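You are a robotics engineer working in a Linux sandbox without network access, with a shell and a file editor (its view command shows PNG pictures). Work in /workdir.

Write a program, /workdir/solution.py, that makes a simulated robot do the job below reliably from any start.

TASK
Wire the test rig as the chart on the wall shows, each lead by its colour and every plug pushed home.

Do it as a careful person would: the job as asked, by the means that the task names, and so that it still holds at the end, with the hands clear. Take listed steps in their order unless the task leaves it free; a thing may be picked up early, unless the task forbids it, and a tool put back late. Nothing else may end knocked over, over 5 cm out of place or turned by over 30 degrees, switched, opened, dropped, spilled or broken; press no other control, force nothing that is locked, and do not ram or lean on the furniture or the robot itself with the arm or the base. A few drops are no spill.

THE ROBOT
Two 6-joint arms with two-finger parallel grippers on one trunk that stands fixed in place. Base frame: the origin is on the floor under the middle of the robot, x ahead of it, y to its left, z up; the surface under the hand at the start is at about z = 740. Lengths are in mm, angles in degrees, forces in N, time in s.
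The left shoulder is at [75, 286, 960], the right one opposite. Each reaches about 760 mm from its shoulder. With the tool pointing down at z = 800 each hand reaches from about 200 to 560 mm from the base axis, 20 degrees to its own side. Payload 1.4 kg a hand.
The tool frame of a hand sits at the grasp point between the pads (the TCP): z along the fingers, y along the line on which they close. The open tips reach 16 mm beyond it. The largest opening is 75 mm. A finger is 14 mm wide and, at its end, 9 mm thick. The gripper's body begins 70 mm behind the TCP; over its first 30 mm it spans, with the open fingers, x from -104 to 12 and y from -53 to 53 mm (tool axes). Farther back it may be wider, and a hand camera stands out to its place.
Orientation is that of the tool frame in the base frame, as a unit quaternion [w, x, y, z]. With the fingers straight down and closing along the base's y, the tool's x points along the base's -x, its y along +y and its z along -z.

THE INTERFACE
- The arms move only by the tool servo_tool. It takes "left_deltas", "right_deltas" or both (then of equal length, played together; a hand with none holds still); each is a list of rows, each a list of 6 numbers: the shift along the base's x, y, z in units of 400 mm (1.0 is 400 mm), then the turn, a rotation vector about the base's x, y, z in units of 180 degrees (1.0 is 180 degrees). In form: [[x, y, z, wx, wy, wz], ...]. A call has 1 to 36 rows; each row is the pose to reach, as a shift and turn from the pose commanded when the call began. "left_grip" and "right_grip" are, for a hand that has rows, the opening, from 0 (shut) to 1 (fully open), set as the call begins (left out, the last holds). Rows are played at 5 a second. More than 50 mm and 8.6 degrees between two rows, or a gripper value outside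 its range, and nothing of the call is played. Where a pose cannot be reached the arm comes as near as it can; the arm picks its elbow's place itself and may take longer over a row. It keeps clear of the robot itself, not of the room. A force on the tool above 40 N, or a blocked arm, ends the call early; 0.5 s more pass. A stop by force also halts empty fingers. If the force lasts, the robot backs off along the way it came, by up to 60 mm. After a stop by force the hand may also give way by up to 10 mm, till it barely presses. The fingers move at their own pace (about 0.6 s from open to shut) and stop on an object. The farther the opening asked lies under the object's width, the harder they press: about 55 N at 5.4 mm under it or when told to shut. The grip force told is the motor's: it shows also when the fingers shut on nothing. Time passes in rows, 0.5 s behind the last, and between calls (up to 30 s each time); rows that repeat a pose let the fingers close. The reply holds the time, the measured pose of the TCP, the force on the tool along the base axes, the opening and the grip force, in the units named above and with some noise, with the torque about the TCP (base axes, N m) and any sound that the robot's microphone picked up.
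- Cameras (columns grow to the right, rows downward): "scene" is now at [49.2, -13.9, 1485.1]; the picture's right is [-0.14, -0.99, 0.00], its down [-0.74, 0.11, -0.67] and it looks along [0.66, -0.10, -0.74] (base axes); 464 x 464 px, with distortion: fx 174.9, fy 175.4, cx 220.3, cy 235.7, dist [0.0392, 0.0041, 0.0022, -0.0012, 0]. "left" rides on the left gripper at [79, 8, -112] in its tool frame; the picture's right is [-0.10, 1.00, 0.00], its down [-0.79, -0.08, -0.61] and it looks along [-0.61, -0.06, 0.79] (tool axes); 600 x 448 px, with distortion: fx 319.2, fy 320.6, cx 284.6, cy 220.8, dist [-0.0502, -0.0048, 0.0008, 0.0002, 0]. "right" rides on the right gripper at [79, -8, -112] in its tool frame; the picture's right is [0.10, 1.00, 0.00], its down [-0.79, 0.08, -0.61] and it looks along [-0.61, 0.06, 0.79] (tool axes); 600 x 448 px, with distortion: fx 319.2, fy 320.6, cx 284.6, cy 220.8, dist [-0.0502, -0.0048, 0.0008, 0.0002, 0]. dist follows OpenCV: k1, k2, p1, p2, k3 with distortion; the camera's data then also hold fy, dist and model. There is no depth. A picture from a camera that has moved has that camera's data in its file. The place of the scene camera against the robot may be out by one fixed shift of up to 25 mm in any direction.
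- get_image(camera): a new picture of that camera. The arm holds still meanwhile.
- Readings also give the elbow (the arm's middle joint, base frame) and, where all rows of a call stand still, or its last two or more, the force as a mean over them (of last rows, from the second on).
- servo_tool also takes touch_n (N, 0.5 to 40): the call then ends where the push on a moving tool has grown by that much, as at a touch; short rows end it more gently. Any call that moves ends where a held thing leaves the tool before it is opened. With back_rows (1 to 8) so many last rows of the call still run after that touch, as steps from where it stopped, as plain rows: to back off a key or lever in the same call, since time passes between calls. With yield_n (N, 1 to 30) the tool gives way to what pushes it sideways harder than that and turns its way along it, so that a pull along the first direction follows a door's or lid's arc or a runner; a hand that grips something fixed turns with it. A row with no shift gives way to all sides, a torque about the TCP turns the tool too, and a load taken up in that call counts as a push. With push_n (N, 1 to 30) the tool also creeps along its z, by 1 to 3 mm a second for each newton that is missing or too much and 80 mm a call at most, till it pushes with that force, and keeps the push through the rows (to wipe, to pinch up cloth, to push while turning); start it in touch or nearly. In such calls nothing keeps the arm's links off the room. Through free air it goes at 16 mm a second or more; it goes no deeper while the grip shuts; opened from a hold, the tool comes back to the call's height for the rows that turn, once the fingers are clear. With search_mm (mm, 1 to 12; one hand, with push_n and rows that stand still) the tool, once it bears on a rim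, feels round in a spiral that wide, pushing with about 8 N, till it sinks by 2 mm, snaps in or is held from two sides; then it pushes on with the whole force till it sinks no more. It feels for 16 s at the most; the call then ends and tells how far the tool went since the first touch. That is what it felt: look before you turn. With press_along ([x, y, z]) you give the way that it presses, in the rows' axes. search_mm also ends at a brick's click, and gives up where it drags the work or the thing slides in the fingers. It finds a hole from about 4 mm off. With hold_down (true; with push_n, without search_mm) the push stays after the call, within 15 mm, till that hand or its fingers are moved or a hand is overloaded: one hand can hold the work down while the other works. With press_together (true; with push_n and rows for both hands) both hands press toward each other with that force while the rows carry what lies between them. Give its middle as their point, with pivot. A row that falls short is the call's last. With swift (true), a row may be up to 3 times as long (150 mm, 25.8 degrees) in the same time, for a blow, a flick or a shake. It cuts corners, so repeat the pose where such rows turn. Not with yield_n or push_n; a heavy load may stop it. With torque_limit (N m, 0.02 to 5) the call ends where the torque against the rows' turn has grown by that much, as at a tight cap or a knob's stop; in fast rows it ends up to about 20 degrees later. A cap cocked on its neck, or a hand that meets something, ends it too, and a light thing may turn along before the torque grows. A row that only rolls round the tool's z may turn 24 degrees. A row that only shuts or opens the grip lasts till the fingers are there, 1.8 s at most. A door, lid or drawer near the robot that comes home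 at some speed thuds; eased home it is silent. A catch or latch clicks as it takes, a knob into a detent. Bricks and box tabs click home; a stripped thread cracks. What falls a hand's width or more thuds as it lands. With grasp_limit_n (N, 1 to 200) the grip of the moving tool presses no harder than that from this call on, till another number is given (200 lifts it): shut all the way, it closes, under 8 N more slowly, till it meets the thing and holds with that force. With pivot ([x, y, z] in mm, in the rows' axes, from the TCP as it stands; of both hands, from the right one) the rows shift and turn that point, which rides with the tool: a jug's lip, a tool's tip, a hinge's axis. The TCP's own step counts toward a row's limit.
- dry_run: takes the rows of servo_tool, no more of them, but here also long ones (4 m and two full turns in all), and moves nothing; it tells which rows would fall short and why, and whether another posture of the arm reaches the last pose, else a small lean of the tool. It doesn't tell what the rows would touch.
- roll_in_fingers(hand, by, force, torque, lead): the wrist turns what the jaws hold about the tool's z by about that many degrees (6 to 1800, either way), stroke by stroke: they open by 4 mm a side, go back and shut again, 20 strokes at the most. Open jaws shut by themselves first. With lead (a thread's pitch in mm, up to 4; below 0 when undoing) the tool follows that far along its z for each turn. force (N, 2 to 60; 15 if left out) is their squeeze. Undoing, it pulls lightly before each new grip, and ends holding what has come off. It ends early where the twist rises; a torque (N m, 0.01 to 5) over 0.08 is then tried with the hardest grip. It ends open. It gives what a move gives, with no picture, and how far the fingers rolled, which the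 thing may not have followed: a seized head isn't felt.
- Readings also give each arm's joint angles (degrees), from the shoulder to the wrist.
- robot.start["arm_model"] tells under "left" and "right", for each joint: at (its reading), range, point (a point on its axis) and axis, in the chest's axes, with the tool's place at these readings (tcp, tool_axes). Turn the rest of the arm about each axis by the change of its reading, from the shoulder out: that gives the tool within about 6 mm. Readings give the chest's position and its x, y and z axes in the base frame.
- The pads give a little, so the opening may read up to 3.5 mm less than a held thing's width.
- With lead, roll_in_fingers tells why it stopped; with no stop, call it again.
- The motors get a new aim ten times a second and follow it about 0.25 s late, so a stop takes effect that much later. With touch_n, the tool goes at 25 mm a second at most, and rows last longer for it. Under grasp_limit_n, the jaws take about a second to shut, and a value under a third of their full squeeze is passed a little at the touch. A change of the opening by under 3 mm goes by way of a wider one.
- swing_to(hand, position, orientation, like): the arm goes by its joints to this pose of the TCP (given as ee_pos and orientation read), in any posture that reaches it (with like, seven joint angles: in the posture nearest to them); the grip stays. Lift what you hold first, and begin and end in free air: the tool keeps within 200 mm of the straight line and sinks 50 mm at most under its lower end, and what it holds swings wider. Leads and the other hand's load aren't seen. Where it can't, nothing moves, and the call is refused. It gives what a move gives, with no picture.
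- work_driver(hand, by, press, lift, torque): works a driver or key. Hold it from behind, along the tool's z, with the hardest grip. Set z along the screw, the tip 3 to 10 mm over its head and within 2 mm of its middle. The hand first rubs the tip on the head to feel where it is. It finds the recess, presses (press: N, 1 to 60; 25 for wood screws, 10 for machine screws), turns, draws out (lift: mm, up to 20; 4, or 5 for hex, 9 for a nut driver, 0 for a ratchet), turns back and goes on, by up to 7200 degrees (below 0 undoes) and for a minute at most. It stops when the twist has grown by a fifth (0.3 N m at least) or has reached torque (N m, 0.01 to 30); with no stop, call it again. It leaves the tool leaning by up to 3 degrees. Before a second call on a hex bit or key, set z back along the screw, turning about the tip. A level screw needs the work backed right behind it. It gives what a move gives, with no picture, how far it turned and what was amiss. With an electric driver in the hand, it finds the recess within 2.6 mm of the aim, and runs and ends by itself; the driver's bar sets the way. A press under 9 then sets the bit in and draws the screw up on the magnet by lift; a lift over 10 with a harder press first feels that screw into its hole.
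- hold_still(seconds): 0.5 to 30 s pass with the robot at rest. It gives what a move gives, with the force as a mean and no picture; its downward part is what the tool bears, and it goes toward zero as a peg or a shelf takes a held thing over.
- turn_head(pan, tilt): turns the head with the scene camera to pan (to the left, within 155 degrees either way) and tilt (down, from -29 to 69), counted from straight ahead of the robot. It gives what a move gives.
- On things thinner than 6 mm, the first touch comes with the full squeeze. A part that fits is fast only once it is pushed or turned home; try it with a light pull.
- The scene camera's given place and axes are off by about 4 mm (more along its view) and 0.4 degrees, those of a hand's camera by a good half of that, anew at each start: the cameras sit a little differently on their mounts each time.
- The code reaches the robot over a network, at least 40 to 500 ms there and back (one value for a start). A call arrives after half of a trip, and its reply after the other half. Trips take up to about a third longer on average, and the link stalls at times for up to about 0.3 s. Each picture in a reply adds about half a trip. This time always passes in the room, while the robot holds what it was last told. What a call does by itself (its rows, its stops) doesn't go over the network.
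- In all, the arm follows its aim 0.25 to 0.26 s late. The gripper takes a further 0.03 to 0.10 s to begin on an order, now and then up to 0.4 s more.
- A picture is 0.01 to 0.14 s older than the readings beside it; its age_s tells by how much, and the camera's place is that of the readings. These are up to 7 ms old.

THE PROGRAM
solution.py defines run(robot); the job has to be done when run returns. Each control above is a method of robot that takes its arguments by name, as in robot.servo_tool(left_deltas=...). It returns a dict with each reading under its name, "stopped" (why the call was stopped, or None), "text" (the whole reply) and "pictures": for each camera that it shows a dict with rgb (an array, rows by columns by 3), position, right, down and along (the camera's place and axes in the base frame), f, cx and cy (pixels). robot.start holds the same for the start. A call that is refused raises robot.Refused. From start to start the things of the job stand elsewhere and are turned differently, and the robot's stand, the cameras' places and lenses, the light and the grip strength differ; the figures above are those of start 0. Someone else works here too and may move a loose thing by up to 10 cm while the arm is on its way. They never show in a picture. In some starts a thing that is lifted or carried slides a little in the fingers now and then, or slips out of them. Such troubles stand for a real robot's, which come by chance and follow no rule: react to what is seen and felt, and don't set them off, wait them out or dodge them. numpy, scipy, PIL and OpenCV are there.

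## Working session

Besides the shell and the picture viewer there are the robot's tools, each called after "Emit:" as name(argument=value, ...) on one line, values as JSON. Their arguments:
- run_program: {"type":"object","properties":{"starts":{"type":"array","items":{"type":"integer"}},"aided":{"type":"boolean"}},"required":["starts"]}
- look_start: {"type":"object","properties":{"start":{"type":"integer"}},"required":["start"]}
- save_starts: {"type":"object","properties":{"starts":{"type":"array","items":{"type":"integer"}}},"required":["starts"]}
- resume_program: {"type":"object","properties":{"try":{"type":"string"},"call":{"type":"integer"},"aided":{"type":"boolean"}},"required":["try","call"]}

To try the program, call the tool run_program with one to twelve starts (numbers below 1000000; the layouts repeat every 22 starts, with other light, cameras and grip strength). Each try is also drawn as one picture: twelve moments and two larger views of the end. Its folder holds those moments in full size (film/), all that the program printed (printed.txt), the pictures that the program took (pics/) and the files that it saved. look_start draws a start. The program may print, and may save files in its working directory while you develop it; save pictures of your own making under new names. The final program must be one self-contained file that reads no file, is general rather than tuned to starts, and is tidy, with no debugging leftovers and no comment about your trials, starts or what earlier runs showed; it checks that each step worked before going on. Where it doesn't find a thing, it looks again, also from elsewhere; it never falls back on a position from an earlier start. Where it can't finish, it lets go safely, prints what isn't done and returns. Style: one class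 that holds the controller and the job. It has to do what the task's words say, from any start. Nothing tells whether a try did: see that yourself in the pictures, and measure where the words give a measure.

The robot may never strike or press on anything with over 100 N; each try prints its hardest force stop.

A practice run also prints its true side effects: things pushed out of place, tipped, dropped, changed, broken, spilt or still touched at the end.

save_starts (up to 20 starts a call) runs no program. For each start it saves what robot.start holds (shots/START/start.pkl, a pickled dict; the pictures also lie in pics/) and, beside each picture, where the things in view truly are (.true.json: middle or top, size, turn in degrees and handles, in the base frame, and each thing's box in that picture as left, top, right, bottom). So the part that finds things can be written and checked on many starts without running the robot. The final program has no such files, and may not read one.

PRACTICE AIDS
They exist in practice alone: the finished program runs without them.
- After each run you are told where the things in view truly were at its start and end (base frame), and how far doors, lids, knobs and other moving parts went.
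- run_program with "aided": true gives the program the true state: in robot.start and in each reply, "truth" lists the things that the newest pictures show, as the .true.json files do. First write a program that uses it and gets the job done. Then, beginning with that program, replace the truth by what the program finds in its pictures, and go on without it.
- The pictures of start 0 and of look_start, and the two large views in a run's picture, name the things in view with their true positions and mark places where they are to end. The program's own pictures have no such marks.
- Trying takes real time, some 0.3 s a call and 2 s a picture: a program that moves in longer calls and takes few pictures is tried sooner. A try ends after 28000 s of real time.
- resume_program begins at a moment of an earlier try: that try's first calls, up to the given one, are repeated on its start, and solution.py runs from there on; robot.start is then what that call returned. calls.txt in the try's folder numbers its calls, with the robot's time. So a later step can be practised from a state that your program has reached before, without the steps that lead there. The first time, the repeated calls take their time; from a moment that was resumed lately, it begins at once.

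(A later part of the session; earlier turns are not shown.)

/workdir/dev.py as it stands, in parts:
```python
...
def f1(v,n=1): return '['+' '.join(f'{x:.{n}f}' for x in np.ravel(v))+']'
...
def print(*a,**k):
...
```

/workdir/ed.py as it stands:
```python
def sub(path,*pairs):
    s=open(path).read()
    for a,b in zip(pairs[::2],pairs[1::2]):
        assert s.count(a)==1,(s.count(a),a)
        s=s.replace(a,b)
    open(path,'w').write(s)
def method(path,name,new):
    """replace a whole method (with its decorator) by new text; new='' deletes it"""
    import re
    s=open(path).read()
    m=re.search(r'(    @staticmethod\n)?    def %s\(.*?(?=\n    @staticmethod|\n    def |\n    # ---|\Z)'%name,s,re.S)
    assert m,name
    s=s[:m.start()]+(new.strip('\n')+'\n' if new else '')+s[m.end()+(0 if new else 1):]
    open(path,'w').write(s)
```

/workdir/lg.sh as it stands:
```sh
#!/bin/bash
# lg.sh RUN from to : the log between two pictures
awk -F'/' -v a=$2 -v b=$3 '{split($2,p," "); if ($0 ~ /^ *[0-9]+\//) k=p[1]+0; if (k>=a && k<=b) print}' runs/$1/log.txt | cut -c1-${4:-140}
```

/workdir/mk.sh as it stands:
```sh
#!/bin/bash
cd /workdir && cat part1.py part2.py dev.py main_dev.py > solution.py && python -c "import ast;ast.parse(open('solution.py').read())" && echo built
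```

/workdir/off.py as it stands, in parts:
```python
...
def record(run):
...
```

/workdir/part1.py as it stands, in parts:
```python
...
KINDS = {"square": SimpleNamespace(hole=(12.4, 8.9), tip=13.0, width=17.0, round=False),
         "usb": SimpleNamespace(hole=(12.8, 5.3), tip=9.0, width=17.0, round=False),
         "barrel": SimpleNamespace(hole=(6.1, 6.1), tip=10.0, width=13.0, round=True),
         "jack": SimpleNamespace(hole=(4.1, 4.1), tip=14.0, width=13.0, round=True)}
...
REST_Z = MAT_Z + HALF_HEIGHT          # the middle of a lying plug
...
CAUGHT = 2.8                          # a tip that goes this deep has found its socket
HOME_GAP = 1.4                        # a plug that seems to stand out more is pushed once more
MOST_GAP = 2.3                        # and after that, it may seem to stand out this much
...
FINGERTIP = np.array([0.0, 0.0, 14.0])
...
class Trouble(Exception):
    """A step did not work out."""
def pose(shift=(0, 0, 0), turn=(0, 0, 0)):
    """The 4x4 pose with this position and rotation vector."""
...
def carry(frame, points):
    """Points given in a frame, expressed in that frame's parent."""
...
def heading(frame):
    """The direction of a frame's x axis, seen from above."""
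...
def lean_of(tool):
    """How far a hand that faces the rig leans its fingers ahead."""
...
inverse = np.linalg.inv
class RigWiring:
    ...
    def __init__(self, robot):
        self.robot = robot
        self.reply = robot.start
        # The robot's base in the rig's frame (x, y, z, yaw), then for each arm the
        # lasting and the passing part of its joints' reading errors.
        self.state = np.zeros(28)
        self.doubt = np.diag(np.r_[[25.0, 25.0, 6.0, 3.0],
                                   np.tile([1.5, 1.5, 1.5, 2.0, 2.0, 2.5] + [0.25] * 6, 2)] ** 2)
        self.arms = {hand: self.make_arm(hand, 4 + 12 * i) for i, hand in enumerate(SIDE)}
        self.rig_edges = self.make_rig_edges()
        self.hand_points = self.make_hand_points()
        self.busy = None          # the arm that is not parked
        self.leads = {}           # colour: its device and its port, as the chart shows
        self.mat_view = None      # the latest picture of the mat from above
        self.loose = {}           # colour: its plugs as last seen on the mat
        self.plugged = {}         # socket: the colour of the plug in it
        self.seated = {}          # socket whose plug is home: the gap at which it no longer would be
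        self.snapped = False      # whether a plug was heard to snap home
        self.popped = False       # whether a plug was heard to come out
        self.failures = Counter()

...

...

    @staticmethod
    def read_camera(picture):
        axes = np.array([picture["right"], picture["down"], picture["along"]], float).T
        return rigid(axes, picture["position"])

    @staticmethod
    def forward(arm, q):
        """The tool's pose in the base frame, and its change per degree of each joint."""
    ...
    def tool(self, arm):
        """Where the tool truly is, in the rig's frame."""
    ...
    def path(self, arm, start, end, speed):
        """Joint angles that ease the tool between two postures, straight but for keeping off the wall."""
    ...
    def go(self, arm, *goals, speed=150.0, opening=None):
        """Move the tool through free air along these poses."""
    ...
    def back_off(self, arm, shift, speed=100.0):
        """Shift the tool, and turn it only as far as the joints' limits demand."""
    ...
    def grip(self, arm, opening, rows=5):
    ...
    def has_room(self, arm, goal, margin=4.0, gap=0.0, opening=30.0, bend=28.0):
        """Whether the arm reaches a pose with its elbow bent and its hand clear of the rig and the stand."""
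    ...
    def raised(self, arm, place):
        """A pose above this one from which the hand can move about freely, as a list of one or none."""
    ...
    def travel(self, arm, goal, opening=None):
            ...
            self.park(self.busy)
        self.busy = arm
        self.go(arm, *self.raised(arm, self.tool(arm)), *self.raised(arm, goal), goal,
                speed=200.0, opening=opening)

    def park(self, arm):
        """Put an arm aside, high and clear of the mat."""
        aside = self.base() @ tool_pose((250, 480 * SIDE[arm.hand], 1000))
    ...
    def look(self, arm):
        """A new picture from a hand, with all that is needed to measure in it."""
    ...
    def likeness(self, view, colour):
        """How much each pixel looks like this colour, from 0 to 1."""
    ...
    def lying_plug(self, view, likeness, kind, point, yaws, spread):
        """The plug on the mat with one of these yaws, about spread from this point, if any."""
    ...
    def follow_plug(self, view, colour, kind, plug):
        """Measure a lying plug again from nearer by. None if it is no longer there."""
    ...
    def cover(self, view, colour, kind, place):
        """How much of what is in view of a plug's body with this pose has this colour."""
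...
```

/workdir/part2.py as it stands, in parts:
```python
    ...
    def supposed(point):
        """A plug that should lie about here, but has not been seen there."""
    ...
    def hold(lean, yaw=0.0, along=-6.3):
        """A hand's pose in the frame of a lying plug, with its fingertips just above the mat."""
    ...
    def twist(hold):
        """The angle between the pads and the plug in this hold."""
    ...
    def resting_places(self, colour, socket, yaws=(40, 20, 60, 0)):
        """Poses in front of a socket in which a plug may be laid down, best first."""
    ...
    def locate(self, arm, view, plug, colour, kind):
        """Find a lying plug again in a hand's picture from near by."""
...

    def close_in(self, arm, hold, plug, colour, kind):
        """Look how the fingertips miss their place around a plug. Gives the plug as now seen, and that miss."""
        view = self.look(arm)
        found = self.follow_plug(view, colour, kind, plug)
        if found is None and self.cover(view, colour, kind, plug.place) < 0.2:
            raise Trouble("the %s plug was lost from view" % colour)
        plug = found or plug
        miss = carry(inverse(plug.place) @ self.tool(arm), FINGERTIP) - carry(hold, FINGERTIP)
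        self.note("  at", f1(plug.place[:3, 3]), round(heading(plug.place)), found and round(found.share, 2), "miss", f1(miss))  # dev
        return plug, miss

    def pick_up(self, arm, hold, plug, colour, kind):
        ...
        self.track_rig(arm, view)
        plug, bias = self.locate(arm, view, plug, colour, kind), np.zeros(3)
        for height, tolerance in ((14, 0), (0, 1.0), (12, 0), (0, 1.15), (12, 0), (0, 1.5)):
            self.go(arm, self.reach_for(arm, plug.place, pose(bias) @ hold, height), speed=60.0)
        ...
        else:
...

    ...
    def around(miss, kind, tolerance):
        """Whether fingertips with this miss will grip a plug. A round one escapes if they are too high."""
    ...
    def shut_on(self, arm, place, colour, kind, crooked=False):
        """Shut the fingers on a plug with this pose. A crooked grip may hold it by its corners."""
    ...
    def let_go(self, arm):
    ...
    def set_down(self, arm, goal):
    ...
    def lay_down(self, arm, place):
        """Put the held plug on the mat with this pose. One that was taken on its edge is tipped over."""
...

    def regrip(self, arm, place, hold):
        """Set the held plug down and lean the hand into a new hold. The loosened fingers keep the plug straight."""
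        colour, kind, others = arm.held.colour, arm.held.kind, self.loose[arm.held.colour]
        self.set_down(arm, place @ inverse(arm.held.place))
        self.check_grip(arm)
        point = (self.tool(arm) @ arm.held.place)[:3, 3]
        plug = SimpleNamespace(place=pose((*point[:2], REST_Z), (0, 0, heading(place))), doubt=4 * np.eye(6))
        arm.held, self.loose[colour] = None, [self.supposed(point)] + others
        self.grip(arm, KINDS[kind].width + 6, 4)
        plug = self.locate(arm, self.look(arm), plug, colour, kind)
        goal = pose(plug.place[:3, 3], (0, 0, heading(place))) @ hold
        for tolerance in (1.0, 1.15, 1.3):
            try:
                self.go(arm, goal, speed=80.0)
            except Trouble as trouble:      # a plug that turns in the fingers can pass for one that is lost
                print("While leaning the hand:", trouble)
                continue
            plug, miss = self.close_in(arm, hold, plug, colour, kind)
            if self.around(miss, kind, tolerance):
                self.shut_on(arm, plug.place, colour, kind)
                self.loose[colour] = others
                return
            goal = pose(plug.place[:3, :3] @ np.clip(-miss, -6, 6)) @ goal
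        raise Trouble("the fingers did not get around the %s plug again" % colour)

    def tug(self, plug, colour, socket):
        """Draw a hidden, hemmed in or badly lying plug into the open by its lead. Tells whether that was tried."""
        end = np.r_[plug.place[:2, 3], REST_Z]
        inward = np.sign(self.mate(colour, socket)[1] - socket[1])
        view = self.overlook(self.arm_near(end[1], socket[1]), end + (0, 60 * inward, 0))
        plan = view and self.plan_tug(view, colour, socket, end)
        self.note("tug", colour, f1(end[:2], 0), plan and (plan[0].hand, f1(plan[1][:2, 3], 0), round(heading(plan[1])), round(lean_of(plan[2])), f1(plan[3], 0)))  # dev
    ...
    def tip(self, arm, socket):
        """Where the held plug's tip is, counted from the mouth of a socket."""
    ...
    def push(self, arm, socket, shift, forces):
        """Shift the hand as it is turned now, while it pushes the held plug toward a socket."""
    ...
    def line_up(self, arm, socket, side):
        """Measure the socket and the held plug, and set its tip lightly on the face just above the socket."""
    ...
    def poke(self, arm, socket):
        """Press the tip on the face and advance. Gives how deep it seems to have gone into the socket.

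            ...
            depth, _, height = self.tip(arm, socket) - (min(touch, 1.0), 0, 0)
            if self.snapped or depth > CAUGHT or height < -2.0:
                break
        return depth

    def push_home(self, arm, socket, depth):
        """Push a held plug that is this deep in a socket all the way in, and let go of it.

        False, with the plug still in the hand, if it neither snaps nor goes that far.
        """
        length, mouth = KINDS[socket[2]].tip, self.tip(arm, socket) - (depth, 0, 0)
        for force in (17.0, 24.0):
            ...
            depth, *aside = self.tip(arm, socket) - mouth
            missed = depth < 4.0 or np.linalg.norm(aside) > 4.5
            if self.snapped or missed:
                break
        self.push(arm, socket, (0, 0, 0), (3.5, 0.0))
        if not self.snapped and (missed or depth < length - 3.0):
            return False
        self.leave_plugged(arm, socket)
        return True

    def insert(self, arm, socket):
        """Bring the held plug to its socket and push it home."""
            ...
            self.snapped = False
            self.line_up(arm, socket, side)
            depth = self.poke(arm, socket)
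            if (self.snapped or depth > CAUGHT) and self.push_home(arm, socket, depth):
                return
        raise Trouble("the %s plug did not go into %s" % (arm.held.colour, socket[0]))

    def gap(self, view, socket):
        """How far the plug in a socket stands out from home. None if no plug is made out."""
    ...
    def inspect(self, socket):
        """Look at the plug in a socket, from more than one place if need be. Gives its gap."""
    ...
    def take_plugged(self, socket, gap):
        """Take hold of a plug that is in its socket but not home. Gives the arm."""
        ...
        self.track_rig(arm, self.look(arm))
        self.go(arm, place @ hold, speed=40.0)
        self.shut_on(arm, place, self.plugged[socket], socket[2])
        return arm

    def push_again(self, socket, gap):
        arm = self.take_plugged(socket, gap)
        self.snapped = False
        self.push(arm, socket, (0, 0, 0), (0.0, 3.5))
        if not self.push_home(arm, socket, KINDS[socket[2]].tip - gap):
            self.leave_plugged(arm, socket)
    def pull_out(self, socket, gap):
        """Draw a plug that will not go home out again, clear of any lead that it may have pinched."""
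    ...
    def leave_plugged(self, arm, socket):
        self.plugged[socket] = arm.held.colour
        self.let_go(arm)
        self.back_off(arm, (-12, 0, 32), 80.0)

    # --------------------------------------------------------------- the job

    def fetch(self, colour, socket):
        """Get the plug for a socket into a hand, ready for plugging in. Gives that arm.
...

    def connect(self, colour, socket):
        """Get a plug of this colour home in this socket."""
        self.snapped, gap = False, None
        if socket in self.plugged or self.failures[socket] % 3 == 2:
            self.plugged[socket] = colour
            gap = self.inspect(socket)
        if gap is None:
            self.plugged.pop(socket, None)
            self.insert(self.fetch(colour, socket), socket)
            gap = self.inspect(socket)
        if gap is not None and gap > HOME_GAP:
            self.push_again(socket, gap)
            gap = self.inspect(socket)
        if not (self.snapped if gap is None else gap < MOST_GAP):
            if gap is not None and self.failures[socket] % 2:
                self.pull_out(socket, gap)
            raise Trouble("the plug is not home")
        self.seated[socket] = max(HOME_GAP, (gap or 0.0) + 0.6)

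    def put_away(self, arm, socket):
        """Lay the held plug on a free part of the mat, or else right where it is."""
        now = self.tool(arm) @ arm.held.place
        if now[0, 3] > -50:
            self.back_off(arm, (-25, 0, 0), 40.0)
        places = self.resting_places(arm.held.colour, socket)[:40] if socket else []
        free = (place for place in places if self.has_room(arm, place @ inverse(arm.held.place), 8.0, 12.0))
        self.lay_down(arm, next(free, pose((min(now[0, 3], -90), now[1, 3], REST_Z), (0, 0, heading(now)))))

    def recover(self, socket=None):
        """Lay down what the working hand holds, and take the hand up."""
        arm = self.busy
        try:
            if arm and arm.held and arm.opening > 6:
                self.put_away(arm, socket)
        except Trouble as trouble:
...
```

View /workdir/tmp/b.png

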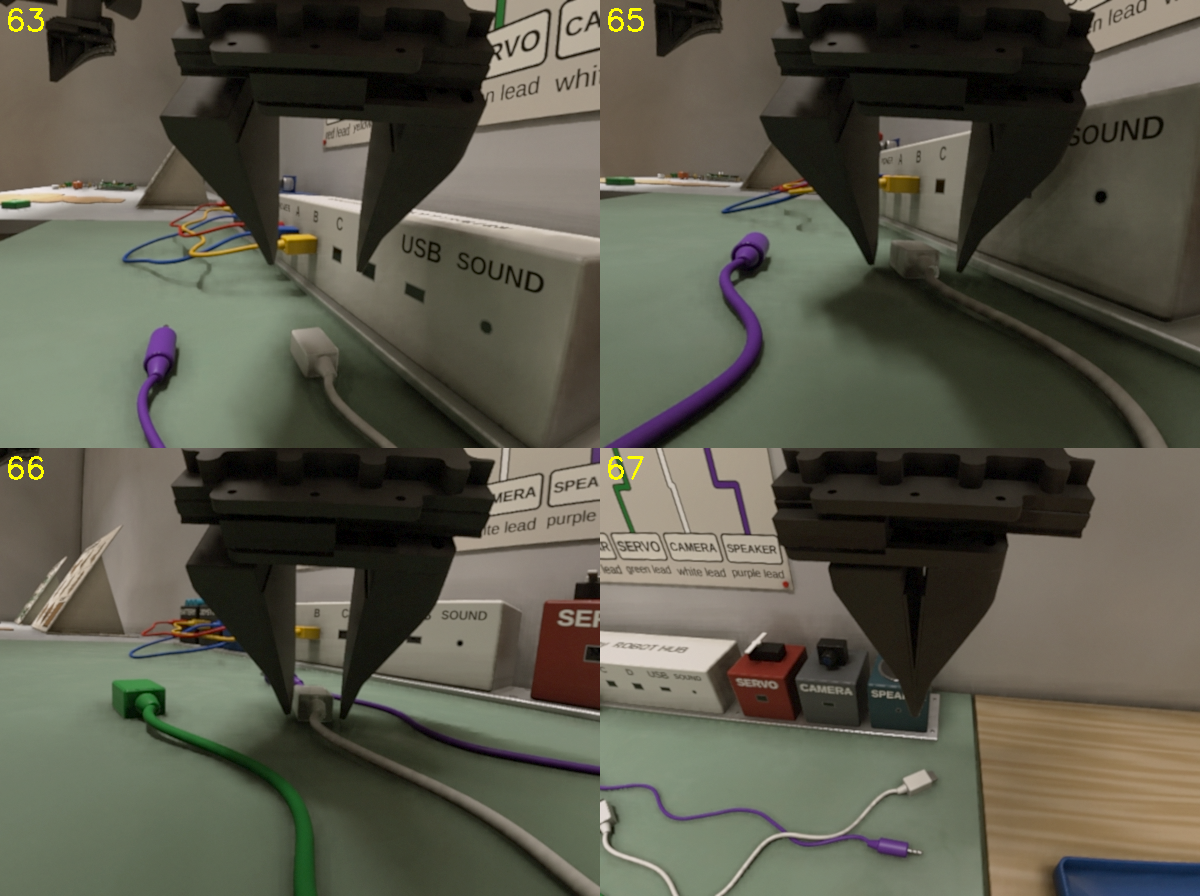

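View /workdir/tmp/a.png

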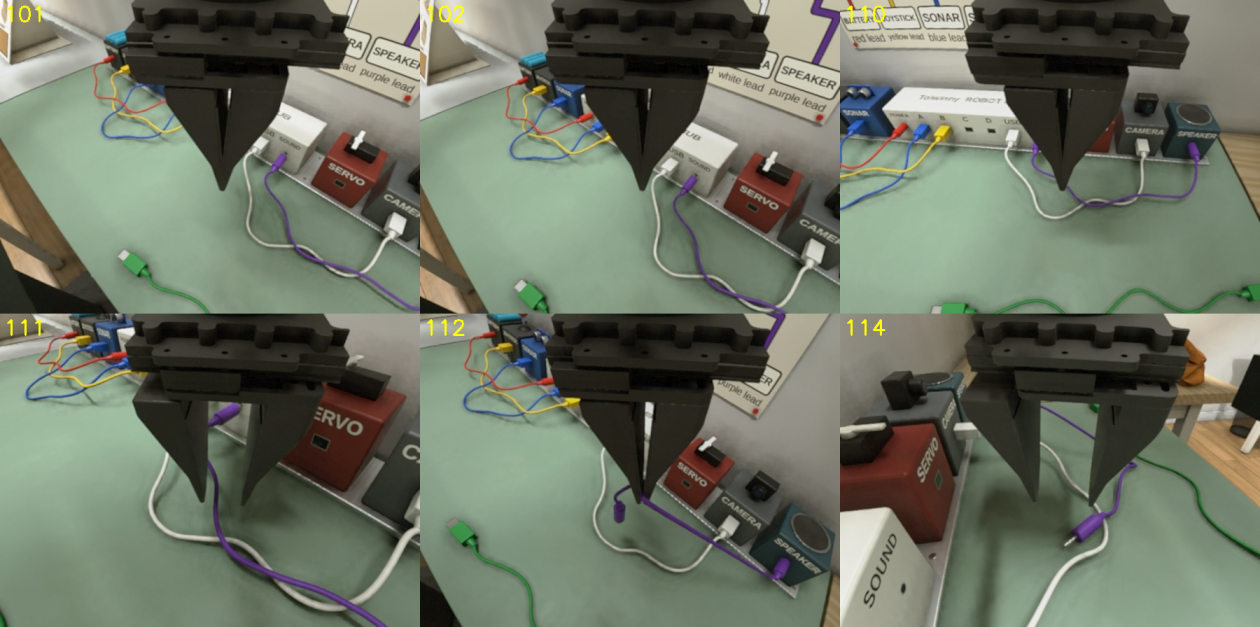

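```bash
cd /workdir && cat > t81.py <<'E'
# measured gaps, by whether a snap had been heard for that socket
import sys,re,glob,numpy as np,collections
A=collections.defaultdict(list)
for f in sorted(sum([glob.glob(f'runs/{p}*/log.txt') for p in sys.argv[1:]],[])):
    L=open(f).read().replace('np.float64','').split('\n'); snapped=set(); cur=None
    for l in L:
        if '=====' in l: cur=l.split('=====')[1].split()[1]
        if 'heard snap' in l: snapped.add(cur)
        if 'heard pop' in l: print('POP',f,l)
        m=re.search(r'/ *(\d+)   gap (\w+) (\[.*?\]) cover (\S+) rig (\S+) ?(.*)',l)
        if m:
            gap,share=max(eval(m[3]),key=lambda t:t[1]); ok=share>0.4 and float(m[4])>0.25
            if m[2] in snapped:
                A[m[2]].append(gap if ok else np.nan)
                if ok and gap>2: print('  snapped but',f.split('/')[1],m[1],m[2],m[3],m[5],m[6])
            else: print('no snap',f.split('/')[1],m[1],m[2],gap,share,m[4],m[6])
for k,v in A.items(): print(k,len(v),'none',int(np.isnan(v).sum()),np.nanpercentile(v,[0,10,50,90,100]).round(1))
E
python t81.py 031 032 033; python - <<'E'
import sys; sys.path.insert(0,'/workdir')
from off import *
for run in ('033_start74','032_start82','033_start68','033_start70'):
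    L=record(run); out=[]; k=0; last={}
    for n,kw,r in L:
        if n=='servo_tool':
            for h in('left','right'):
                if kw.get(h+'_grip')==0 and r[h+'_grip_width']<9: out.append(r[h+'_grip_width'])
    print(run,np.percentile(out,[0,5,50,90,95]),sorted(out)[-6:])
E
```

```text
no snap 031_start50 26 POWER 2.7 0.7 0.97 T[441 -30 782] -89.0 89
no snap 031_start50 68 BATTERY 1.2 0.15 0.0 T[222 211 747] 24.0 90
no snap 031_start50 69 BATTERY 9.8 0.15 0.0 T[222 211 747] 24.0 90
no snap 031_start50 70 BATTERY 3.7 0.2 0.0 T[222 211 747] 24.0 90
no snap 031_start55 64 SERVO 2.1 0.53 0.97 T[444 -258 783] -90.0 88
no snap 031_start57 37 BATTERY 3.6 0.66 0.99 T[441 272 782] -91.0 90
no snap 031_start57 79 SERVO 1.5 0.32 0.0 T[367 -313 747] -96.0 90
no snap 031_start57 80 SERVO 0.3 0.24 0.0 T[367 -313 747] -96.0 90
no snap 031_start57 81 SERVO 1.3 0.35 0.0 T[367 -313 747] -96.0 90
no snap 031_start58 62 POWER 1.9 0.19 0.0 T[217 83 747] 151.0 90
no snap 031_start58 63 POWER 1.4 0.18 0.0 T[217 83 747] 151.0 90
no snap 031_start58 64 POWER 1.7 0.22 0.0 T[217 83 747] 151.0 90
no snap 031_start60 67 SERVO 8.1 0.77 0.98 T[439 -308 780] -90.0 96
no snap 031_start63 85 POWER 1.5 0.11 0.0 T[227 75 747] 155.0 90
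no snap 031_start63 86 POWER 1.3 0.2 0.0 T[227 75 747] 155.0 90
no snap 031_start63 87 POWER 3.1 0.14 0.0 T[227 75 747] 155.0 90
no snap 031_start63 98 SERVO 1.5 0.3 0.0 T[445 -91 783] -88.0 88
no snap 031_start63 99 SERVO 1.5 0.2 0.0 T[445 -91 783] -88.0 88
no snap 031_start63 100 SERVO 1.5 0.23 0.0 T[445 -91 783] -88.0 88
no snap 032_start76 39 BATTERY 2.4 0.65 1.0 T[441 322 781] -90.0 93
no snap 032_start76 79 USB 1.8 0.3 0.71 T[432 -128 748] -56.0 90
no snap 032_start76 80 USB 1.9 0.24 0.51 T[432 -128 748] -56.0 90
no snap 032_start76 81 USB 3.2 0.21 0.23 T[432 -128 748] -56.0 90
no snap 032_start76 82 USB 1.7 0.25 0.69 T[432 -128 748] -56.0 90
no snap 032_start76 83 USB 13.1 0.31 0.36 T[432 -128 748] -56.0 90
no snap 032_start76 84 USB 1.3 0.26 0.2 T[432 -128 748] -56.0 90
  snapped but 032_start76 116 SOUND [(2.4, 0.76), (2.5, 0.76), (2.5, 0.72), (5.9, 0.57), (8.6, 0.55)] 0.71 
no snap 032_start78 109 SOUND 5.4 0.78 0.99 
no snap 032_start82 118 SPEAKER -4.0 0.23 0.0 
no snap 032_start82 119 SPEAKER 2.6 0.21 0.0 
no snap 032_start82 120 SPEAKER 2.2 0.19 0.0 
  snapped but 032_start82 135 USB [(2.2, 0.87), (2.2, 0.87), (2.2, 0.87), (2.4, 0.8), (12.7, 0.35)] 0.8 T[442 -181 781] -86.0 94
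  snapped but 032_start82 143 USB [(2.2, 0.87), (2.2, 0.9), (2.2, 0.91), (5.9, 0.58), (12.6, 0.35)] 0.76 T[442 -181 781] -86.0 94
no snap 032_start85 55 JOYSTICK 1.6 0.65 0.98 T[443 240 783] -90.0 88
  snapped but 032_start85 148 POWER [(1.9, 0.58), (1.9, 0.58), (2.2, 0.62), (2.7, 0.49), (12.5, 0.46)] 0.52 T[443 71 781] -92.0 93
no snap 033_start71 63 POWER 3.1 0.68 0.98 T[491 -30 782] -90.0 90
no snap 033_start73 63 POWER 3.8 0.67 1.0 T[491 70 782] -91.0 89
  snapped but 033_start74 77 CAMERA [(2.9, 0.93), (2.9, 0.93), (2.9, 0.93), (3.0, 0.93), (9.4, 0.55)] 0.61 T[492 -439 780] -92.0 95
no snap 033_start74 131 SOUND 1.6 0.11 0.0 
no snap 033_start74 132 SOUND 12.8 0.13 0.0 
no snap 033_start74 133 SOUND 2.2 0.2 0.0 
  snapped but 033_start74 144 SPEAKER [(3.0, 0.69), (2.9, 0.71), (2.9, 0.71), (3.0, 0.69), (10.2, 0.41)] 0.6 
  snapped but 033_start74 157 SPEAKER [(3.1, 0.66), (3.1, 0.67), (3.2, 0.66), (3.2, 0.66), (9.2, 0.49)] 0.52 
  snapped but 033_start74 167 B [(1.8, 0.48), (1.7, 0.41), (1.9, 0.4), (6.1, 0.49), (12.4, 0.34)] 0.68 T[494 -110 783] -91.0 88
POWER 65 none 0 [0.2 0.4 1.  1.5 2.2]
D 57 none 0 [0.3 0.5 0.8 1.1 1.4]
SERVO 61 none 0 [0.6 0.8 1.  1.5 1.9]
BATTERY 60 none 0 [-0.3 -0.1  0.2  1.   1.8]
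SPEAKER 55 none 0 [0.3 0.4 0.8 1.2 3.1]
SOUND 55 none 0 [0.4 0.7 1.  1.3 2.4]
CAMERA 62 none 0 [0.6 0.8 1.1 1.7 2.9]
USB 57 none 0 [0.6 0.7 0.8 1.2 2.2]
B 53 none 0 [-0.5 -0.2  0.6  1.4  6.1]
JOYSTICK 59 none 0 [-0.7 -0.2  0.4  1.5  1.8]
A 49 none 0 [-0.7 -0.4  0.8  1.3  1.4]
SONAR 50 none 0 [-0.4  0.1  0.8  1.1  1.3]
033_start74 [0.  0.  0.1 0.3 0.3] [0.3, 0.3, 1.2, 1.5, 1.8, 1.8]
032_start82 [0.   0.   0.05 0.4  0.4 ] [0.4, 0.4, 0.4, 0.4, 0.4, 1.5]
033_start68 [0.   0.   0.05 0.2  0.2 ] [0.2, 0.2, 0.2, 0.2, 0.2, 0.2]
033_start70 [0.  0.  0.  0.4 0.4] [0.4, 0.4, 0.4, 0.4, 0.4, 0.4]
```

```bash
cd /workdir && cat > tmp/e1.py <<'E'
from ed import *
sub('part1.py','''        self.busy = arm
        self.go(arm, *self.raised(arm, self.tool(arm)), *self.raised(arm, goal), goal,
                speed=200.0, opening=opening)
''','''        self.busy = arm
        up = self.raised(arm, self.tool(arm))
        if up and opening == 0 and arm.opening > 5:      # rise first, so as not to shut on a lead
            self.go(arm, up.pop(), speed=200.0)
        self.go(arm, *up, *self.raised(arm, goal), goal, speed=200.0, opening=opening)
''',
'''        self.seated = {}          # socket whose plug is home: the gap at which it no longer would be
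        self.snapped = False      # whether a plug was heard to snap home
''','''        self.latched = set()      # the sockets whose plugs were heard to snap home
        self.seated = {}          # socket whose plug is home: the gap at which it no longer would be
        self.snapped = False      # whether the plug in the hand was heard to snap home
''')
method('part2.py','locate','''    def locate(self, view, plug, colour, kind):
        """Find a lying plug again in a hand's picture from near by. None if it is not made out."""
        point, yaws = np.r_[plug.place[:2, 3], REST_Z], heading(plug.place) + np.arange(-24, 25, 6)
        found = self.lying_plug(view, self.likeness(view, colour), kind, point, yaws, 7.0)
        self.note("  hover", found and (f1(found.place[:3, 3]), round(heading(found.place)), f1([found.score, found.share], 2)))  # dev
        return found
''')
method('part2.py','close_in','''    def close_in(self, arm, hold, plug, colour, kind):
        """Look how the fingertips miss their place around a plug. Gives the plug as now seen, and that miss.

        A lead may hang in the way of the camera; then the plug is taken to have stayed put.
        """
        found = self.follow_plug(self.look(arm), colour, kind, plug)
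        plug = found or plug
        miss = carry(inverse(plug.place) @ self.tool(arm), FINGERTIP) - carry(hold, FINGERTIP)
        self.note("  at", f1(plug.place[:3, 3]), round(heading(plug.place)), found and round(found.share, 2), "miss", f1(miss))  # dev
        return plug, miss
''')
sub('part2.py','''        plug, bias = self.locate(arm, view, plug, colour, kind), np.zeros(3)
''','''        found = self.locate(view, plug, colour, kind)
        if found is None and self.cover(view, colour, kind, plug.place) < 0.3:
            raise Trouble("the %s plug is not where it was seen" % colour)
        plug, bias = found or plug, np.zeros(3)
''')
method('part2.py','regrip','''    def regrip(self, arm, place, hold):
        """Set the held plug down and lean the hand into a new hold.

        The loosened fingers keep the plug nearly straight. One that its lead has
        turned is squeezed ahead when they shut, so it is gripped farther ahead.
        """
        colour, kind, others = arm.held.colour, arm.held.kind, self.loose[arm.held.colour]
        self.set_down(arm, place @ inverse(arm.held.place))
        self.check_grip(arm)
        point, yaw = (self.tool(arm) @ arm.held.place)[:3, 3], heading(place)
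        plug = SimpleNamespace(place=pose((*point[:2], REST_Z), (0, 0, yaw)), doubt=4 * np.eye(6))
        arm.held, self.loose[colour] = None, [self.supposed(point)] + others
        self.grip(arm, KINDS[kind].width + 6, 4)
        plug = self.locate(self.look(arm), plug, colour, kind) or plug
        ahead = pose((0.012 * KINDS[kind].width * self.twist(inverse(place) @ plug.place), 0, 0))
        goals = [pose(plug.place[:3, 3], (0, 0, yaw)) @ ahead @ hold]
        for tolerance in (1.0, 1.15, 1.3, 1.6):
            try:
                self.go(arm, *goals, speed=80.0)
            except Trouble as trouble:      # a plug that turns in the fingers can pass for one that is lost
                print("While leaning the hand:", trouble)
                continue
            plug, miss = self.close_in(arm, ahead @ hold, plug, colour, kind)
            if self.around(miss, kind, tolerance):
                self.shut_on(arm, plug.place, colour, kind)
                arm.held.place, self.loose[colour] = arm.held.place @ ahead, others
                return
            goal = pose(plug.place[:3, :3] @ np.clip(-0.8 * miss, -6, 6)) @ goals[-1]
            goals = [pose((0, 0, 6)) @ goal, goal]
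        raise Trouble("the fingers did not get around the %s plug again" % colour)
''')
sub('part2.py','''            if self.snapped or depth > CAUGHT or height < -2.0:
                break
        return depth
''','''            if self.snapped or depth > CAUGHT or height < -2.0:
                break
        if height < -3.0 and not self.snapped:      # a hand that has sunk this low would cock the plug
            self.push(arm, socket, (0, 0, 0.5 - height), (3.5, 3.5))
            depth = self.tip(arm, socket)[0] - min(touch, 1.0)
        return depth
''',
'''        False, with the plug still in the hand, if it neither snaps nor goes that far.
''','''        False, with the plug still in the hand, if it neither snaps nor goes that far.
        One that slips out of the fingers may be stuck in the socket.
''',
'''            missed = depth < 4.0 or np.linalg.norm(aside) > 4.5
            if self.snapped or missed:
                break
        self.push(arm, socket, (0, 0, 0), (3.5, 0.0))
        if not self.snapped and (missed or depth < length - 3.0):
            return False
''','''            missed = depth < 4.0 or np.linalg.norm(aside) > 4.5
            if self.snapped or missed or not self.has_plug(arm):
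                break
        self.push(arm, socket, (0, 0, 0), (3.5, 0.0))
        if self.has_plug(arm) and not self.snapped and (missed or depth < length - 3.0):
            return False
''',
'''    @staticmethod
    def check_grip(arm):
        if arm.opening < KINDS[arm.held.kind].width - 6:
''','''    @staticmethod
    def has_plug(arm):
        return arm.opening > KINDS[arm.held.kind].width - 6

    def check_grip(self, arm):
        if not self.has_plug(arm):
''',
'''            self.line_up(arm, socket, side)
            depth = self.poke(arm, socket)
''','''            self.line_up(arm, socket, side)
            early = -self.tip(arm, socket)[0]
            if early > 3.5:      # the plug has touched too soon, so it sits farther ahead in the fingers
                arm.held.place = arm.held.place @ pose((early, 0, 0))
                continue
            depth = self.poke(arm, socket)
''',
'''        self.go(arm, place @ hold, speed=40.0)
        self.shut_on(arm, place, self.plugged[socket], socket[2])
        return arm
''','''        self.go(arm, place @ hold, speed=40.0)
        self.snapped = False
        try:
            self.shut_on(arm, place, self.plugged[socket], socket[2])
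        finally:
            if arm.opening < 6:
                del self.plugged[socket]
        return arm
''',
'''        arm = self.take_plugged(socket, gap)
        self.snapped = False
        self.push(arm, socket, (0, 0, 0), (0.0, 3.5))
''','''        arm = self.take_plugged(socket, gap)
        self.push(arm, socket, (0, 0, 0), (0.0, 3.5))
''',
'''        self.plugged[socket] = arm.held.colour
        self.let_go(arm)
''','''        self.plugged[socket] = arm.held.colour
        if self.snapped:
            self.latched.add(socket)
        self.let_go(arm)
''')
method('part2.py','connect','''    def connect(self, colour, socket):
        """Get a plug of this colour home in this socket: it has to be heard to snap and seen to sit close."""
        gap, tries = None, self.failures[socket]
        if socket in self.plugged or tries % 3 == 2:
            self.plugged[socket] = colour
            gap = self.inspect(socket)
        if gap is None:
            self.plugged.pop(socket, None)
            self.latched.discard(socket)
            self.insert(self.fetch(colour, socket), socket)
            gap = self.inspect(socket)
        if gap is not None and (gap > HOME_GAP or socket not in self.latched):
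            self.push_again(socket, gap)
            gap = self.inspect(socket)
        if socket in self.latched:
            home = gap is None or gap < MOST_GAP
        else:
            home = gap is not None and gap < HOME_GAP and tries > 2
        if not home:
            if gap is not None and tries % 2:
                self.pull_out(socket, gap)
            raise Trouble("the plug is not home")
        self.seated[socket] = max(HOME_GAP, (gap or 0.0) + 0.6)
''')
method('part2.py','put_away','''    def put_away(self, arm, socket):
        """Lay the held plug on a free part of the mat, or else right where it is.

        One that has slid goes down tip first, since a hand that leans farther would put its camera on the mat.
        """
        now = self.tool(arm) @ arm.held.place
        if now[0, 3] > -50:
            self.back_off(arm, (-25, 0, 0), 40.0)
        pitch = max(lean_of(inverse(arm.held.place)) - 46, 0.0)
        dipped = pose((0, 0, 0.4 * pitch), (0, pitch, 0))
        places = self.resting_places(arm.held.colour, socket)[:40] if socket else []
        free = (place for place in places if self.has_room(arm, place @ dipped @ inverse(arm.held.place), 8.0, 12.0))
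        here = pose((min(now[0, 3], -90), now[1, 3], REST_Z), (0, 0, heading(now)))
        self.lay_down(arm, next(free, here) @ dipped)
''')
E
PYTHONPATH=. python tmp/e1.py && ./mk.sh && ./lg.sh 033_start74 143 180 150 | sed 's/np.float64//g' | tr -d "'" | grep -v inspect; ./lg.sh 032_start76 70 81 150 | sed 's/np.float64//g' | tr -d "'"
```

```text
built
 497/143   gap SOUND [(1.1, 0.69), (1.0, 0.69), (1.0, 0.68), (4.0, 0.48), (10.9, 0.39)] cover 0.99 rig 0.69 
 499/144   gap SPEAKER [(3.0, 0.69), (2.9, 0.71), (2.9, 0.71), (3.0, 0.69), (10.2, 0.41)] cover 1.0 rig 0.6 
 501/145   gap CAMERA [(1.5, 0.9), (1.5, 0.9), (1.5, 0.9), (4.2, 0.61), (9.1, 0.54)] cover 0.99 rig 0.59 T[493 -440 781] -90.0 92
 503/146   gap SERVO [(1.0, 0.8), (1.0, 0.8), (1.0, 0.81), (2.9, 0.54), (11.7, 0.29)] cover 0.96 rig 0.79 T[495 -358 782] -90.0 90
 505/147   gap SOUND [(0.9, 0.75), (0.9, 0.76), (1.0, 0.75), (5.2, 0.51), (10.9, 0.41)] cover 0.99 rig 0.74 
 507/148   gap USB [(0.9, 0.67), (1.0, 0.67), (1.2, 0.67), (8.8, 0.33), (11.7, 0.3)] cover 0.91 rig 0.86 T[493 -231 782] -87.0 90
 509/149   gap D [(0.6, 0.7), (0.7, 0.68), (0.7, 0.67), (7.0, 0.38), (10.5, 0.28)] cover 0.99 rig 0.76 T[495 -190 782] -89.0 89
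 513/150   gap B [(0.2, 0.64), (0.4, 0.71), (0.5, 0.67), (6.9, 0.35), (11.1, 0.4)] cover 0.99 rig 0.73 T[494 -110 783] -91.0 88
 519/152   gap A [(0.4, 0.71), (0.4, 0.71), (0.4, 0.71), (8.3, 0.44), (9.4, 0.34)] cover 0.98 rig 0.79 T[495 -70 782] -90.0 89
 523/153   gap POWER [(0.4, 0.62), (0.4, 0.62), (0.4, 0.59), (7.0, 0.32), (10.7, 0.4)] cover 0.98 rig 0.86 T[493 -30 783] -92.0 87
 525/154   gap SONAR [(1.1, 0.67), (1.1, 0.68), (1.1, 0.68), (8.5, 0.33), (11.8, 0.31)] cover 1.0 rig 0.72 T[495 58 782] -91.0 89
 527/155   gap JOYSTICK [(0.7, 0.47), (0.8, 0.51), (1.0, 0.48), (6.2, 0.32), (11.6, 0.38)] cover 0.99 rig 0.68 T[495 140 782] -90.0 89
 529/156   gap BATTERY [(0.5, 0.69), (0.8, 0.67), (0.9, 0.64), (6.2, 0.44), (12.2, 0.4)] cover 1.0 rig 0.94 T[493 222 781] -90.0 93
 529/156 ===== purple SPEAKER clock 1067.8 real 1217
 533/157   gap SPEAKER [(3.1, 0.66), (3.1, 0.67), (3.2, 0.66), (3.2, 0.66), (9.2, 0.49)] cover 0.99 rig 0.52 
 537/158   width 11.2 51.8
 538/158   push 3.5 [10.4 0.2 -0.5] 
 539/158   push 17.5 [12.9 -0.1 -0.4] 
 540/158   push 24.5 [13.0 -0.4 -0.3] 
 541/158   push 3.5 [13.4 -0.3 0.2] 
 545/159   gap SPEAKER [(0.7, 0.59), (0.7, 0.59), (0.7, 0.59), (4.8, 0.33), (11.3, 0.39)] cover 1.0 rig 0.66 
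 547/160   gap SPEAKER [(0.8, 0.7), (0.9, 0.7), (0.9, 0.7), (6.8, 0.41), (10.7, 0.38)] cover 1.0 rig 0.67 
 549/161   gap CAMERA [(1.3, 0.85), (1.3, 0.85), (1.3, 0.85), (8.3, 0.5), (11.8, 0.46)] cover 0.99 rig 0.67 T[493 -440 781] -90.0 92
 551/162   gap SERVO [(0.9, 0.8), (1.0, 0.77), (0.9, 0.8), (1.2, 0.72), (11.6, 0.34)] cover 0.98 rig 0.76 T[495 -358 782] -90.0 90
 553/163   gap SOUND [(1.0, 0.72), (1.0, 0.7), (1.0, 0.71), (6.0, 0.59), (10.7, 0.44)] cover 0.99 rig 0.76 
 555/164   gap USB [(1.0, 0.74), (1.0, 0.72), (1.0, 0.74), (11.4, 0.34), (11.6, 0.34)] cover 0.91 rig 0.83 T[493 -231 782] -87.0 90
 557/165   gap D [(0.5, 0.72), (0.7, 0.75), (0.8, 0.75), (5.8, 0.42), (11.0, 0.29)] cover 0.99 rig 0.86 T[495 -190 782] -89.0 89
 565/167   gap B [(1.8, 0.48), (1.7, 0.41), (1.9, 0.4), (6.1, 0.49), (12.4, 0.34)] cover 0.89 rig 0.68 T[494 -110 783] -91.0 88
 573/169   gap A [(0.2, 0.75), (0.5, 0.68), (0.5, 0.73), (7.0, 0.34), (9.7, 0.31)] cover 0.98 rig 0.8 T[495 -70 782] -90.0 89
 577/170   gap POWER [(0.1, 0.59), (0.1, 0.66), (0.2, 0.67), (6.4, 0.44), (10.8, 0.38)] cover 1.0 rig 0.79 T[493 -30 783] -92.0 87
 579/171   gap SONAR [(0.7, 0.59), (0.8, 0.67), (1.0, 0.68), (6.8, 0.46), (11.7, 0.36)] cover 1.0 rig 0.69 T[495 58 782] -91.0 89
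 581/172   gap JOYSTICK [(0.1, 0.63), (0.7, 0.48), (0.7, 0.53), (6.3, 0.35), (11.4, 0.39)] cover 0.99 rig 0.7 T[495 140 782] -90.0 89
 583/173   gap BATTERY [(0.9, 0.71), (1.0, 0.69), (1.0, 0.73), (6.3, 0.52), (12.1, 0.35)] cover 1.0 rig 0.88 T[493 222 781] -90.0 93
 583/173 ===== yellow B clock 1189.1 real 1339
 589/175   gap B [(1.8, 0.71), (1.9, 0.72), (2.0, 0.63), (4.0, 0.56), (12.0, 0.34)] cover 0.97 rig 0.61 T[494 -110 783] -91.0 88
 595/176   width 15.7 51.5
 596/176   push 3.5 [11.3 -0.1 -0.2] T[494 -110 782] -92.0 89
 597/176   push 17.5 [13.1 -0.9 -0.2] T[495 -110 782] -91.0 89
 598/176   push 24.5 [13.2 -1.0 -0.3] T[495 -110 783] -91.0 88
 599/176   push 3.5 [13.5 -1.3 0.1] T[495 -110 783] -91.0 88
 603/177   gap B [(-0.5, 0.58), (-0.5, 0.59), (-0.3, 0.61), (6.3, 0.35), (9.6, 0.29)] cover 0.99 rig 0.85 T[495 -110 782] -90.0 89
 607/178   gap SPEAKER [(0.8, 0.55), (0.8, 0.53), (0.9, 0.5), (7.3, 0.36), (11.3, 0.36)] cover 1.0 rig 0.63 
 609/179   gap CAMERA [(1.4, 0.82), (1.4, 0.82), (1.4, 0.82), (7.9, 0.46), (11.5, 0.46)] cover 0.98 rig 0.69 T[493 -440 781] -90.0 92
 611/180   gap SERVO [(1.1, 0.79), (1.1, 0.79), (1.1, 0.81), (5.8, 0.45), (9.8, 0.3)] cover 0.97 rig 0.76 T[495 -358 782] -90.0 90
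 244/ 70 seen white [-110 36] [([-117 -12], 86, [1.10 0.00])]
 244/ 70 taking white right [0 -45 0] 
 246/ 71   hover ([-117.2 -4.0 -34.5], 87, [0.87 0.49])
 248/ 72   at [-118.6 -5.0 -36.3] 87 0.7 miss [0.8 -0.3 13.6]
 250/ 73   at [-118.3 -5.2 -35.8] 87 0.57 miss [0.9 -0.2 -0.0]
 251/ 73   width 15.8 49.7
 255/ 74   rig 0.89 751 [0.0 -1.0] [-1.2 0.5 -1.2 0.5 0.3 0.0]
 257/ 75   rig 0.9 576 [-0.1 0.1 -0.3 0.1 0.0 -0.0]
 257/ 75   held 0.78 61 [-0.1 -0.6 -3.6]
 257/ 75   before [-6.1 0.0 2.5]
 258/ 75   push 0.0 [-0.1 0.0 3.7] T[428 -130 785] -89.0 90
 258/ 75   trimmed [-0.1 0.0 3.7] T[428 -130 785] -89.0 90
 259/ 75   push 3.5 [6.1 1.2 7.6] T[435 -128 789] -89.0 92
 260/ 75   push 3.5 [6.1 1.0 -3.3] T[435 -129 780] -88.0 91
 261/ 75   push 17.5 [6.5 1.5 -3.3] T[435 -129 780] -87.0 90
 262/ 75   push 24.5 [6.5 1.8 -3.5] T[435 -129 780] -86.0 89
 263/ 75   push 3.5 [6.2 1.3 -3.8] T[434 -129 779] -86.0 89
 265/ 76   rig 0.93 761 [0.0 0.0] [0.3 0.5 0.2 0.1 -0.0 0.1]
 267/ 77   rig 0.9 572 [-0.3 -0.3 -0.3 -0.0 0.1 -0.0]
 267/ 77   held 0.76 66 [0.2 -2.4 11.2]
 267/ 77   again [-5.2 0.7 -4.3]
 269/ 78   before [-5.6 -0.3 1.7]
 270/ 78   push 0.0 [0.9 -0.1 4.6] T[429 -130 789] -89.0 98
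 270/ 78   trimmed [0.9 -0.1 4.6] T[429 -130 789] -89.0 98
 271/ 78   push 3.5 [6.5 1.3 9.1] T[435 -128 794] -89.0 100
 272/ 78   push 3.5 [6.9 0.9 -5.8] T[435 -128 780] -89.0 98
 273/ 78   push 17.5 [7.2 1.6 -8.3] T[435 -128 777] -88.0 98
 274/ 78   push 24.5 [7.3 1.4 -9.1] T[435 -129 777] -87.0 97
 275/ 78   push 3.5 [7.7 0.9 -8.5] T[435 -129 777] -87.0 97
 279/ 79   gap USB [(1.8, 0.3), (3.3, 0.17), (3.4, 0.2), (8.1, 0.18), (11.0, 0.26)] cover 0.71 rig 0.75 T[432 -128 748] -56.0 90
 279/ 79   inspect USB [0 0 80] 0.75 265 [-0.3 0.6 0.4 -0.1 -0.1 0.4]
 281/ 80   gap USB [(1.9, 0.24), (2.0, 0.21), (3.7, 0.19), (3.7, 0.17), (13.3, 0.17)] cover 0.51 rig 0.62 T[432 -128 748] -56.0 90
 281/ 80   inspect USB [0 0 -80] 0.62 213 [0.2 -0.9 -0.6 0.0 0.1 -0.5]
 283/ 81   gap USB [(1.2, 0.2), (1.3, 0.2), (3.2, 0.21), (8.0, 0.16), (12.7, 0.14)] cover 0.23 rig 0.78 T[432 -128 748] -56.0 90
 283/ 81   inspect USB [10 -12 80] 0.78 261 [-0.2 2.0 -0.3 0.1 -0.1 0.2]
## white plug for USB: the plug is not home
 285/ 81 ===== white USB clock 618.0 real 482
```

```bash
cd /workdir && cat >> t70.py <<'E'
print('small advance:')
for r in sorted(rows,key=lambda r:r[5][-1][0]-r[5][0][0]):
    d=r[5][-1][0]-r[5][0][0]
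    if d<3.3 and r[4]: print('SNAP' if r[3] else 'miss',round(d,1),r[0],r[1],r[2],r[5],r[6])
print('late touch:',[(r[2].split()[0],r[5][0][0]) for r in rows if r[5][0][0]>4.5])
for c in ('red','white','purple','yellow','green','blue'): print(c,np.percentile([r[5][0][0] for r in rows if r[2].startswith(c)],[5,25,50,75,95]).round(1),np.percentile([r[5][-1][0]-r[5][0][0] for r in ok if r[2].startswith(c)],[0,5,50,95]).round(1))
E
python t70.py 031 032 033 | sed -n '/small advance/,$p'
```

```text
small advance:
miss 0.0 032_start76 75 white USB [[6.1, 1.2, 7.6], [6.1, 1.0, -3.3]] [6.5, 1.8, -3.5]
miss 0.0 032_start78 105 purple SOUND [[9.6, 1.8, 12.1], [9.6, 1.7, -5.0]] [10.1, 2.0, -11.6]
miss 0.4 032_start76 78 white USB [[6.5, 1.3, 9.1], [6.9, 0.9, -5.8]] [7.3, 1.4, -9.1]
miss 1.0 033_start70 74 purple SPEAKER [[2.9, -1.2, 5.5], [3.7, -1.0, 0.5], [3.9, -1.9, -1.4]] [3.5, -1.5, -4.4]
SNAP 2.5 032_start85 39 red POWER [[1.4, -1.3, 4.2], [3.9, 1.0, -1.7]] [10.6, 0.4, -1.6]
SNAP 2.7 032_start81 33 red POWER [[5.3, -1.5, 6.9], [8.0, 1.7, -2.1]] [14.9, 0.8, -2.0]
miss 2.8 032_start79 78 red BATTERY [[1.1, -0.4, 3.8], [3.9, -0.2, -5.2]] [6.5, -0.1, -11.9]
SNAP 2.9 032_start83 19 red BATTERY [[4.2, -0.3, 6.3], [7.1, 0.3, -4.5]] [13.4, 0.5, -4.5]
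SNAP 2.9 032_start78 90 white USB [[0.1, 0.0, 0.8], [3.0, -0.9, 0.2]] [7.6, -0.7, 0.3]
miss 3.1 032_start78 108 purple SOUND [[9.1, 0.0, 11.4], [12.2, -1.1, -5.6]] [19.1, -0.9, -5.6]
miss 3.1 033_start67 34 yellow JOYSTICK [[2.2, -0.5, 5.2], [5.3, -0.6, -8.1]] [10.3, -0.6, -10.2]
SNAP 3.2 033_start74 76 white CAMERA [[-3.6, 0.3, 1.3], [-0.4, 0.3, -4.3]] [1.9, 0.2, -3.5]
late touch: [('red', 8.0), ('red', 6.6), ('green', 14.9), ('red', 6.6), ('red', 5.1), ('white', 6.1), ('white', 6.5), ('red', 4.8), ('purple', 9.6), ('purple', 9.1), ('red', 6.1), ('red', 5.3), ('red', 5.1), ('purple', 5.9), ('red', 4.8), ('red', 5.0), ('red', 5.0), ('red', 5.8), ('red', 5.8)]
red [-0.6  1.1  2.   4.   6. ] [2.5 3.2 4.3 5.2]
white [-3.5 -2.2 -0.6  0.1  3.5] [2.9 3.4 4.6 7.7]
purple [-0.4  1.3  2.6  3.2  4.9] [4.3 6.  7.6 8.4]
yellow [-1.7 -0.2  0.5  1.5  3. ] [3.8 4.2 6.6 7.7]
green [-1.5 -0.6  0.1  0.6  2.2] [4.5 6.  7.2 8. ]
blue [-1.1 -0.4  0.2  0.7  2. ] [5.2 5.4 7.  7.7]
```

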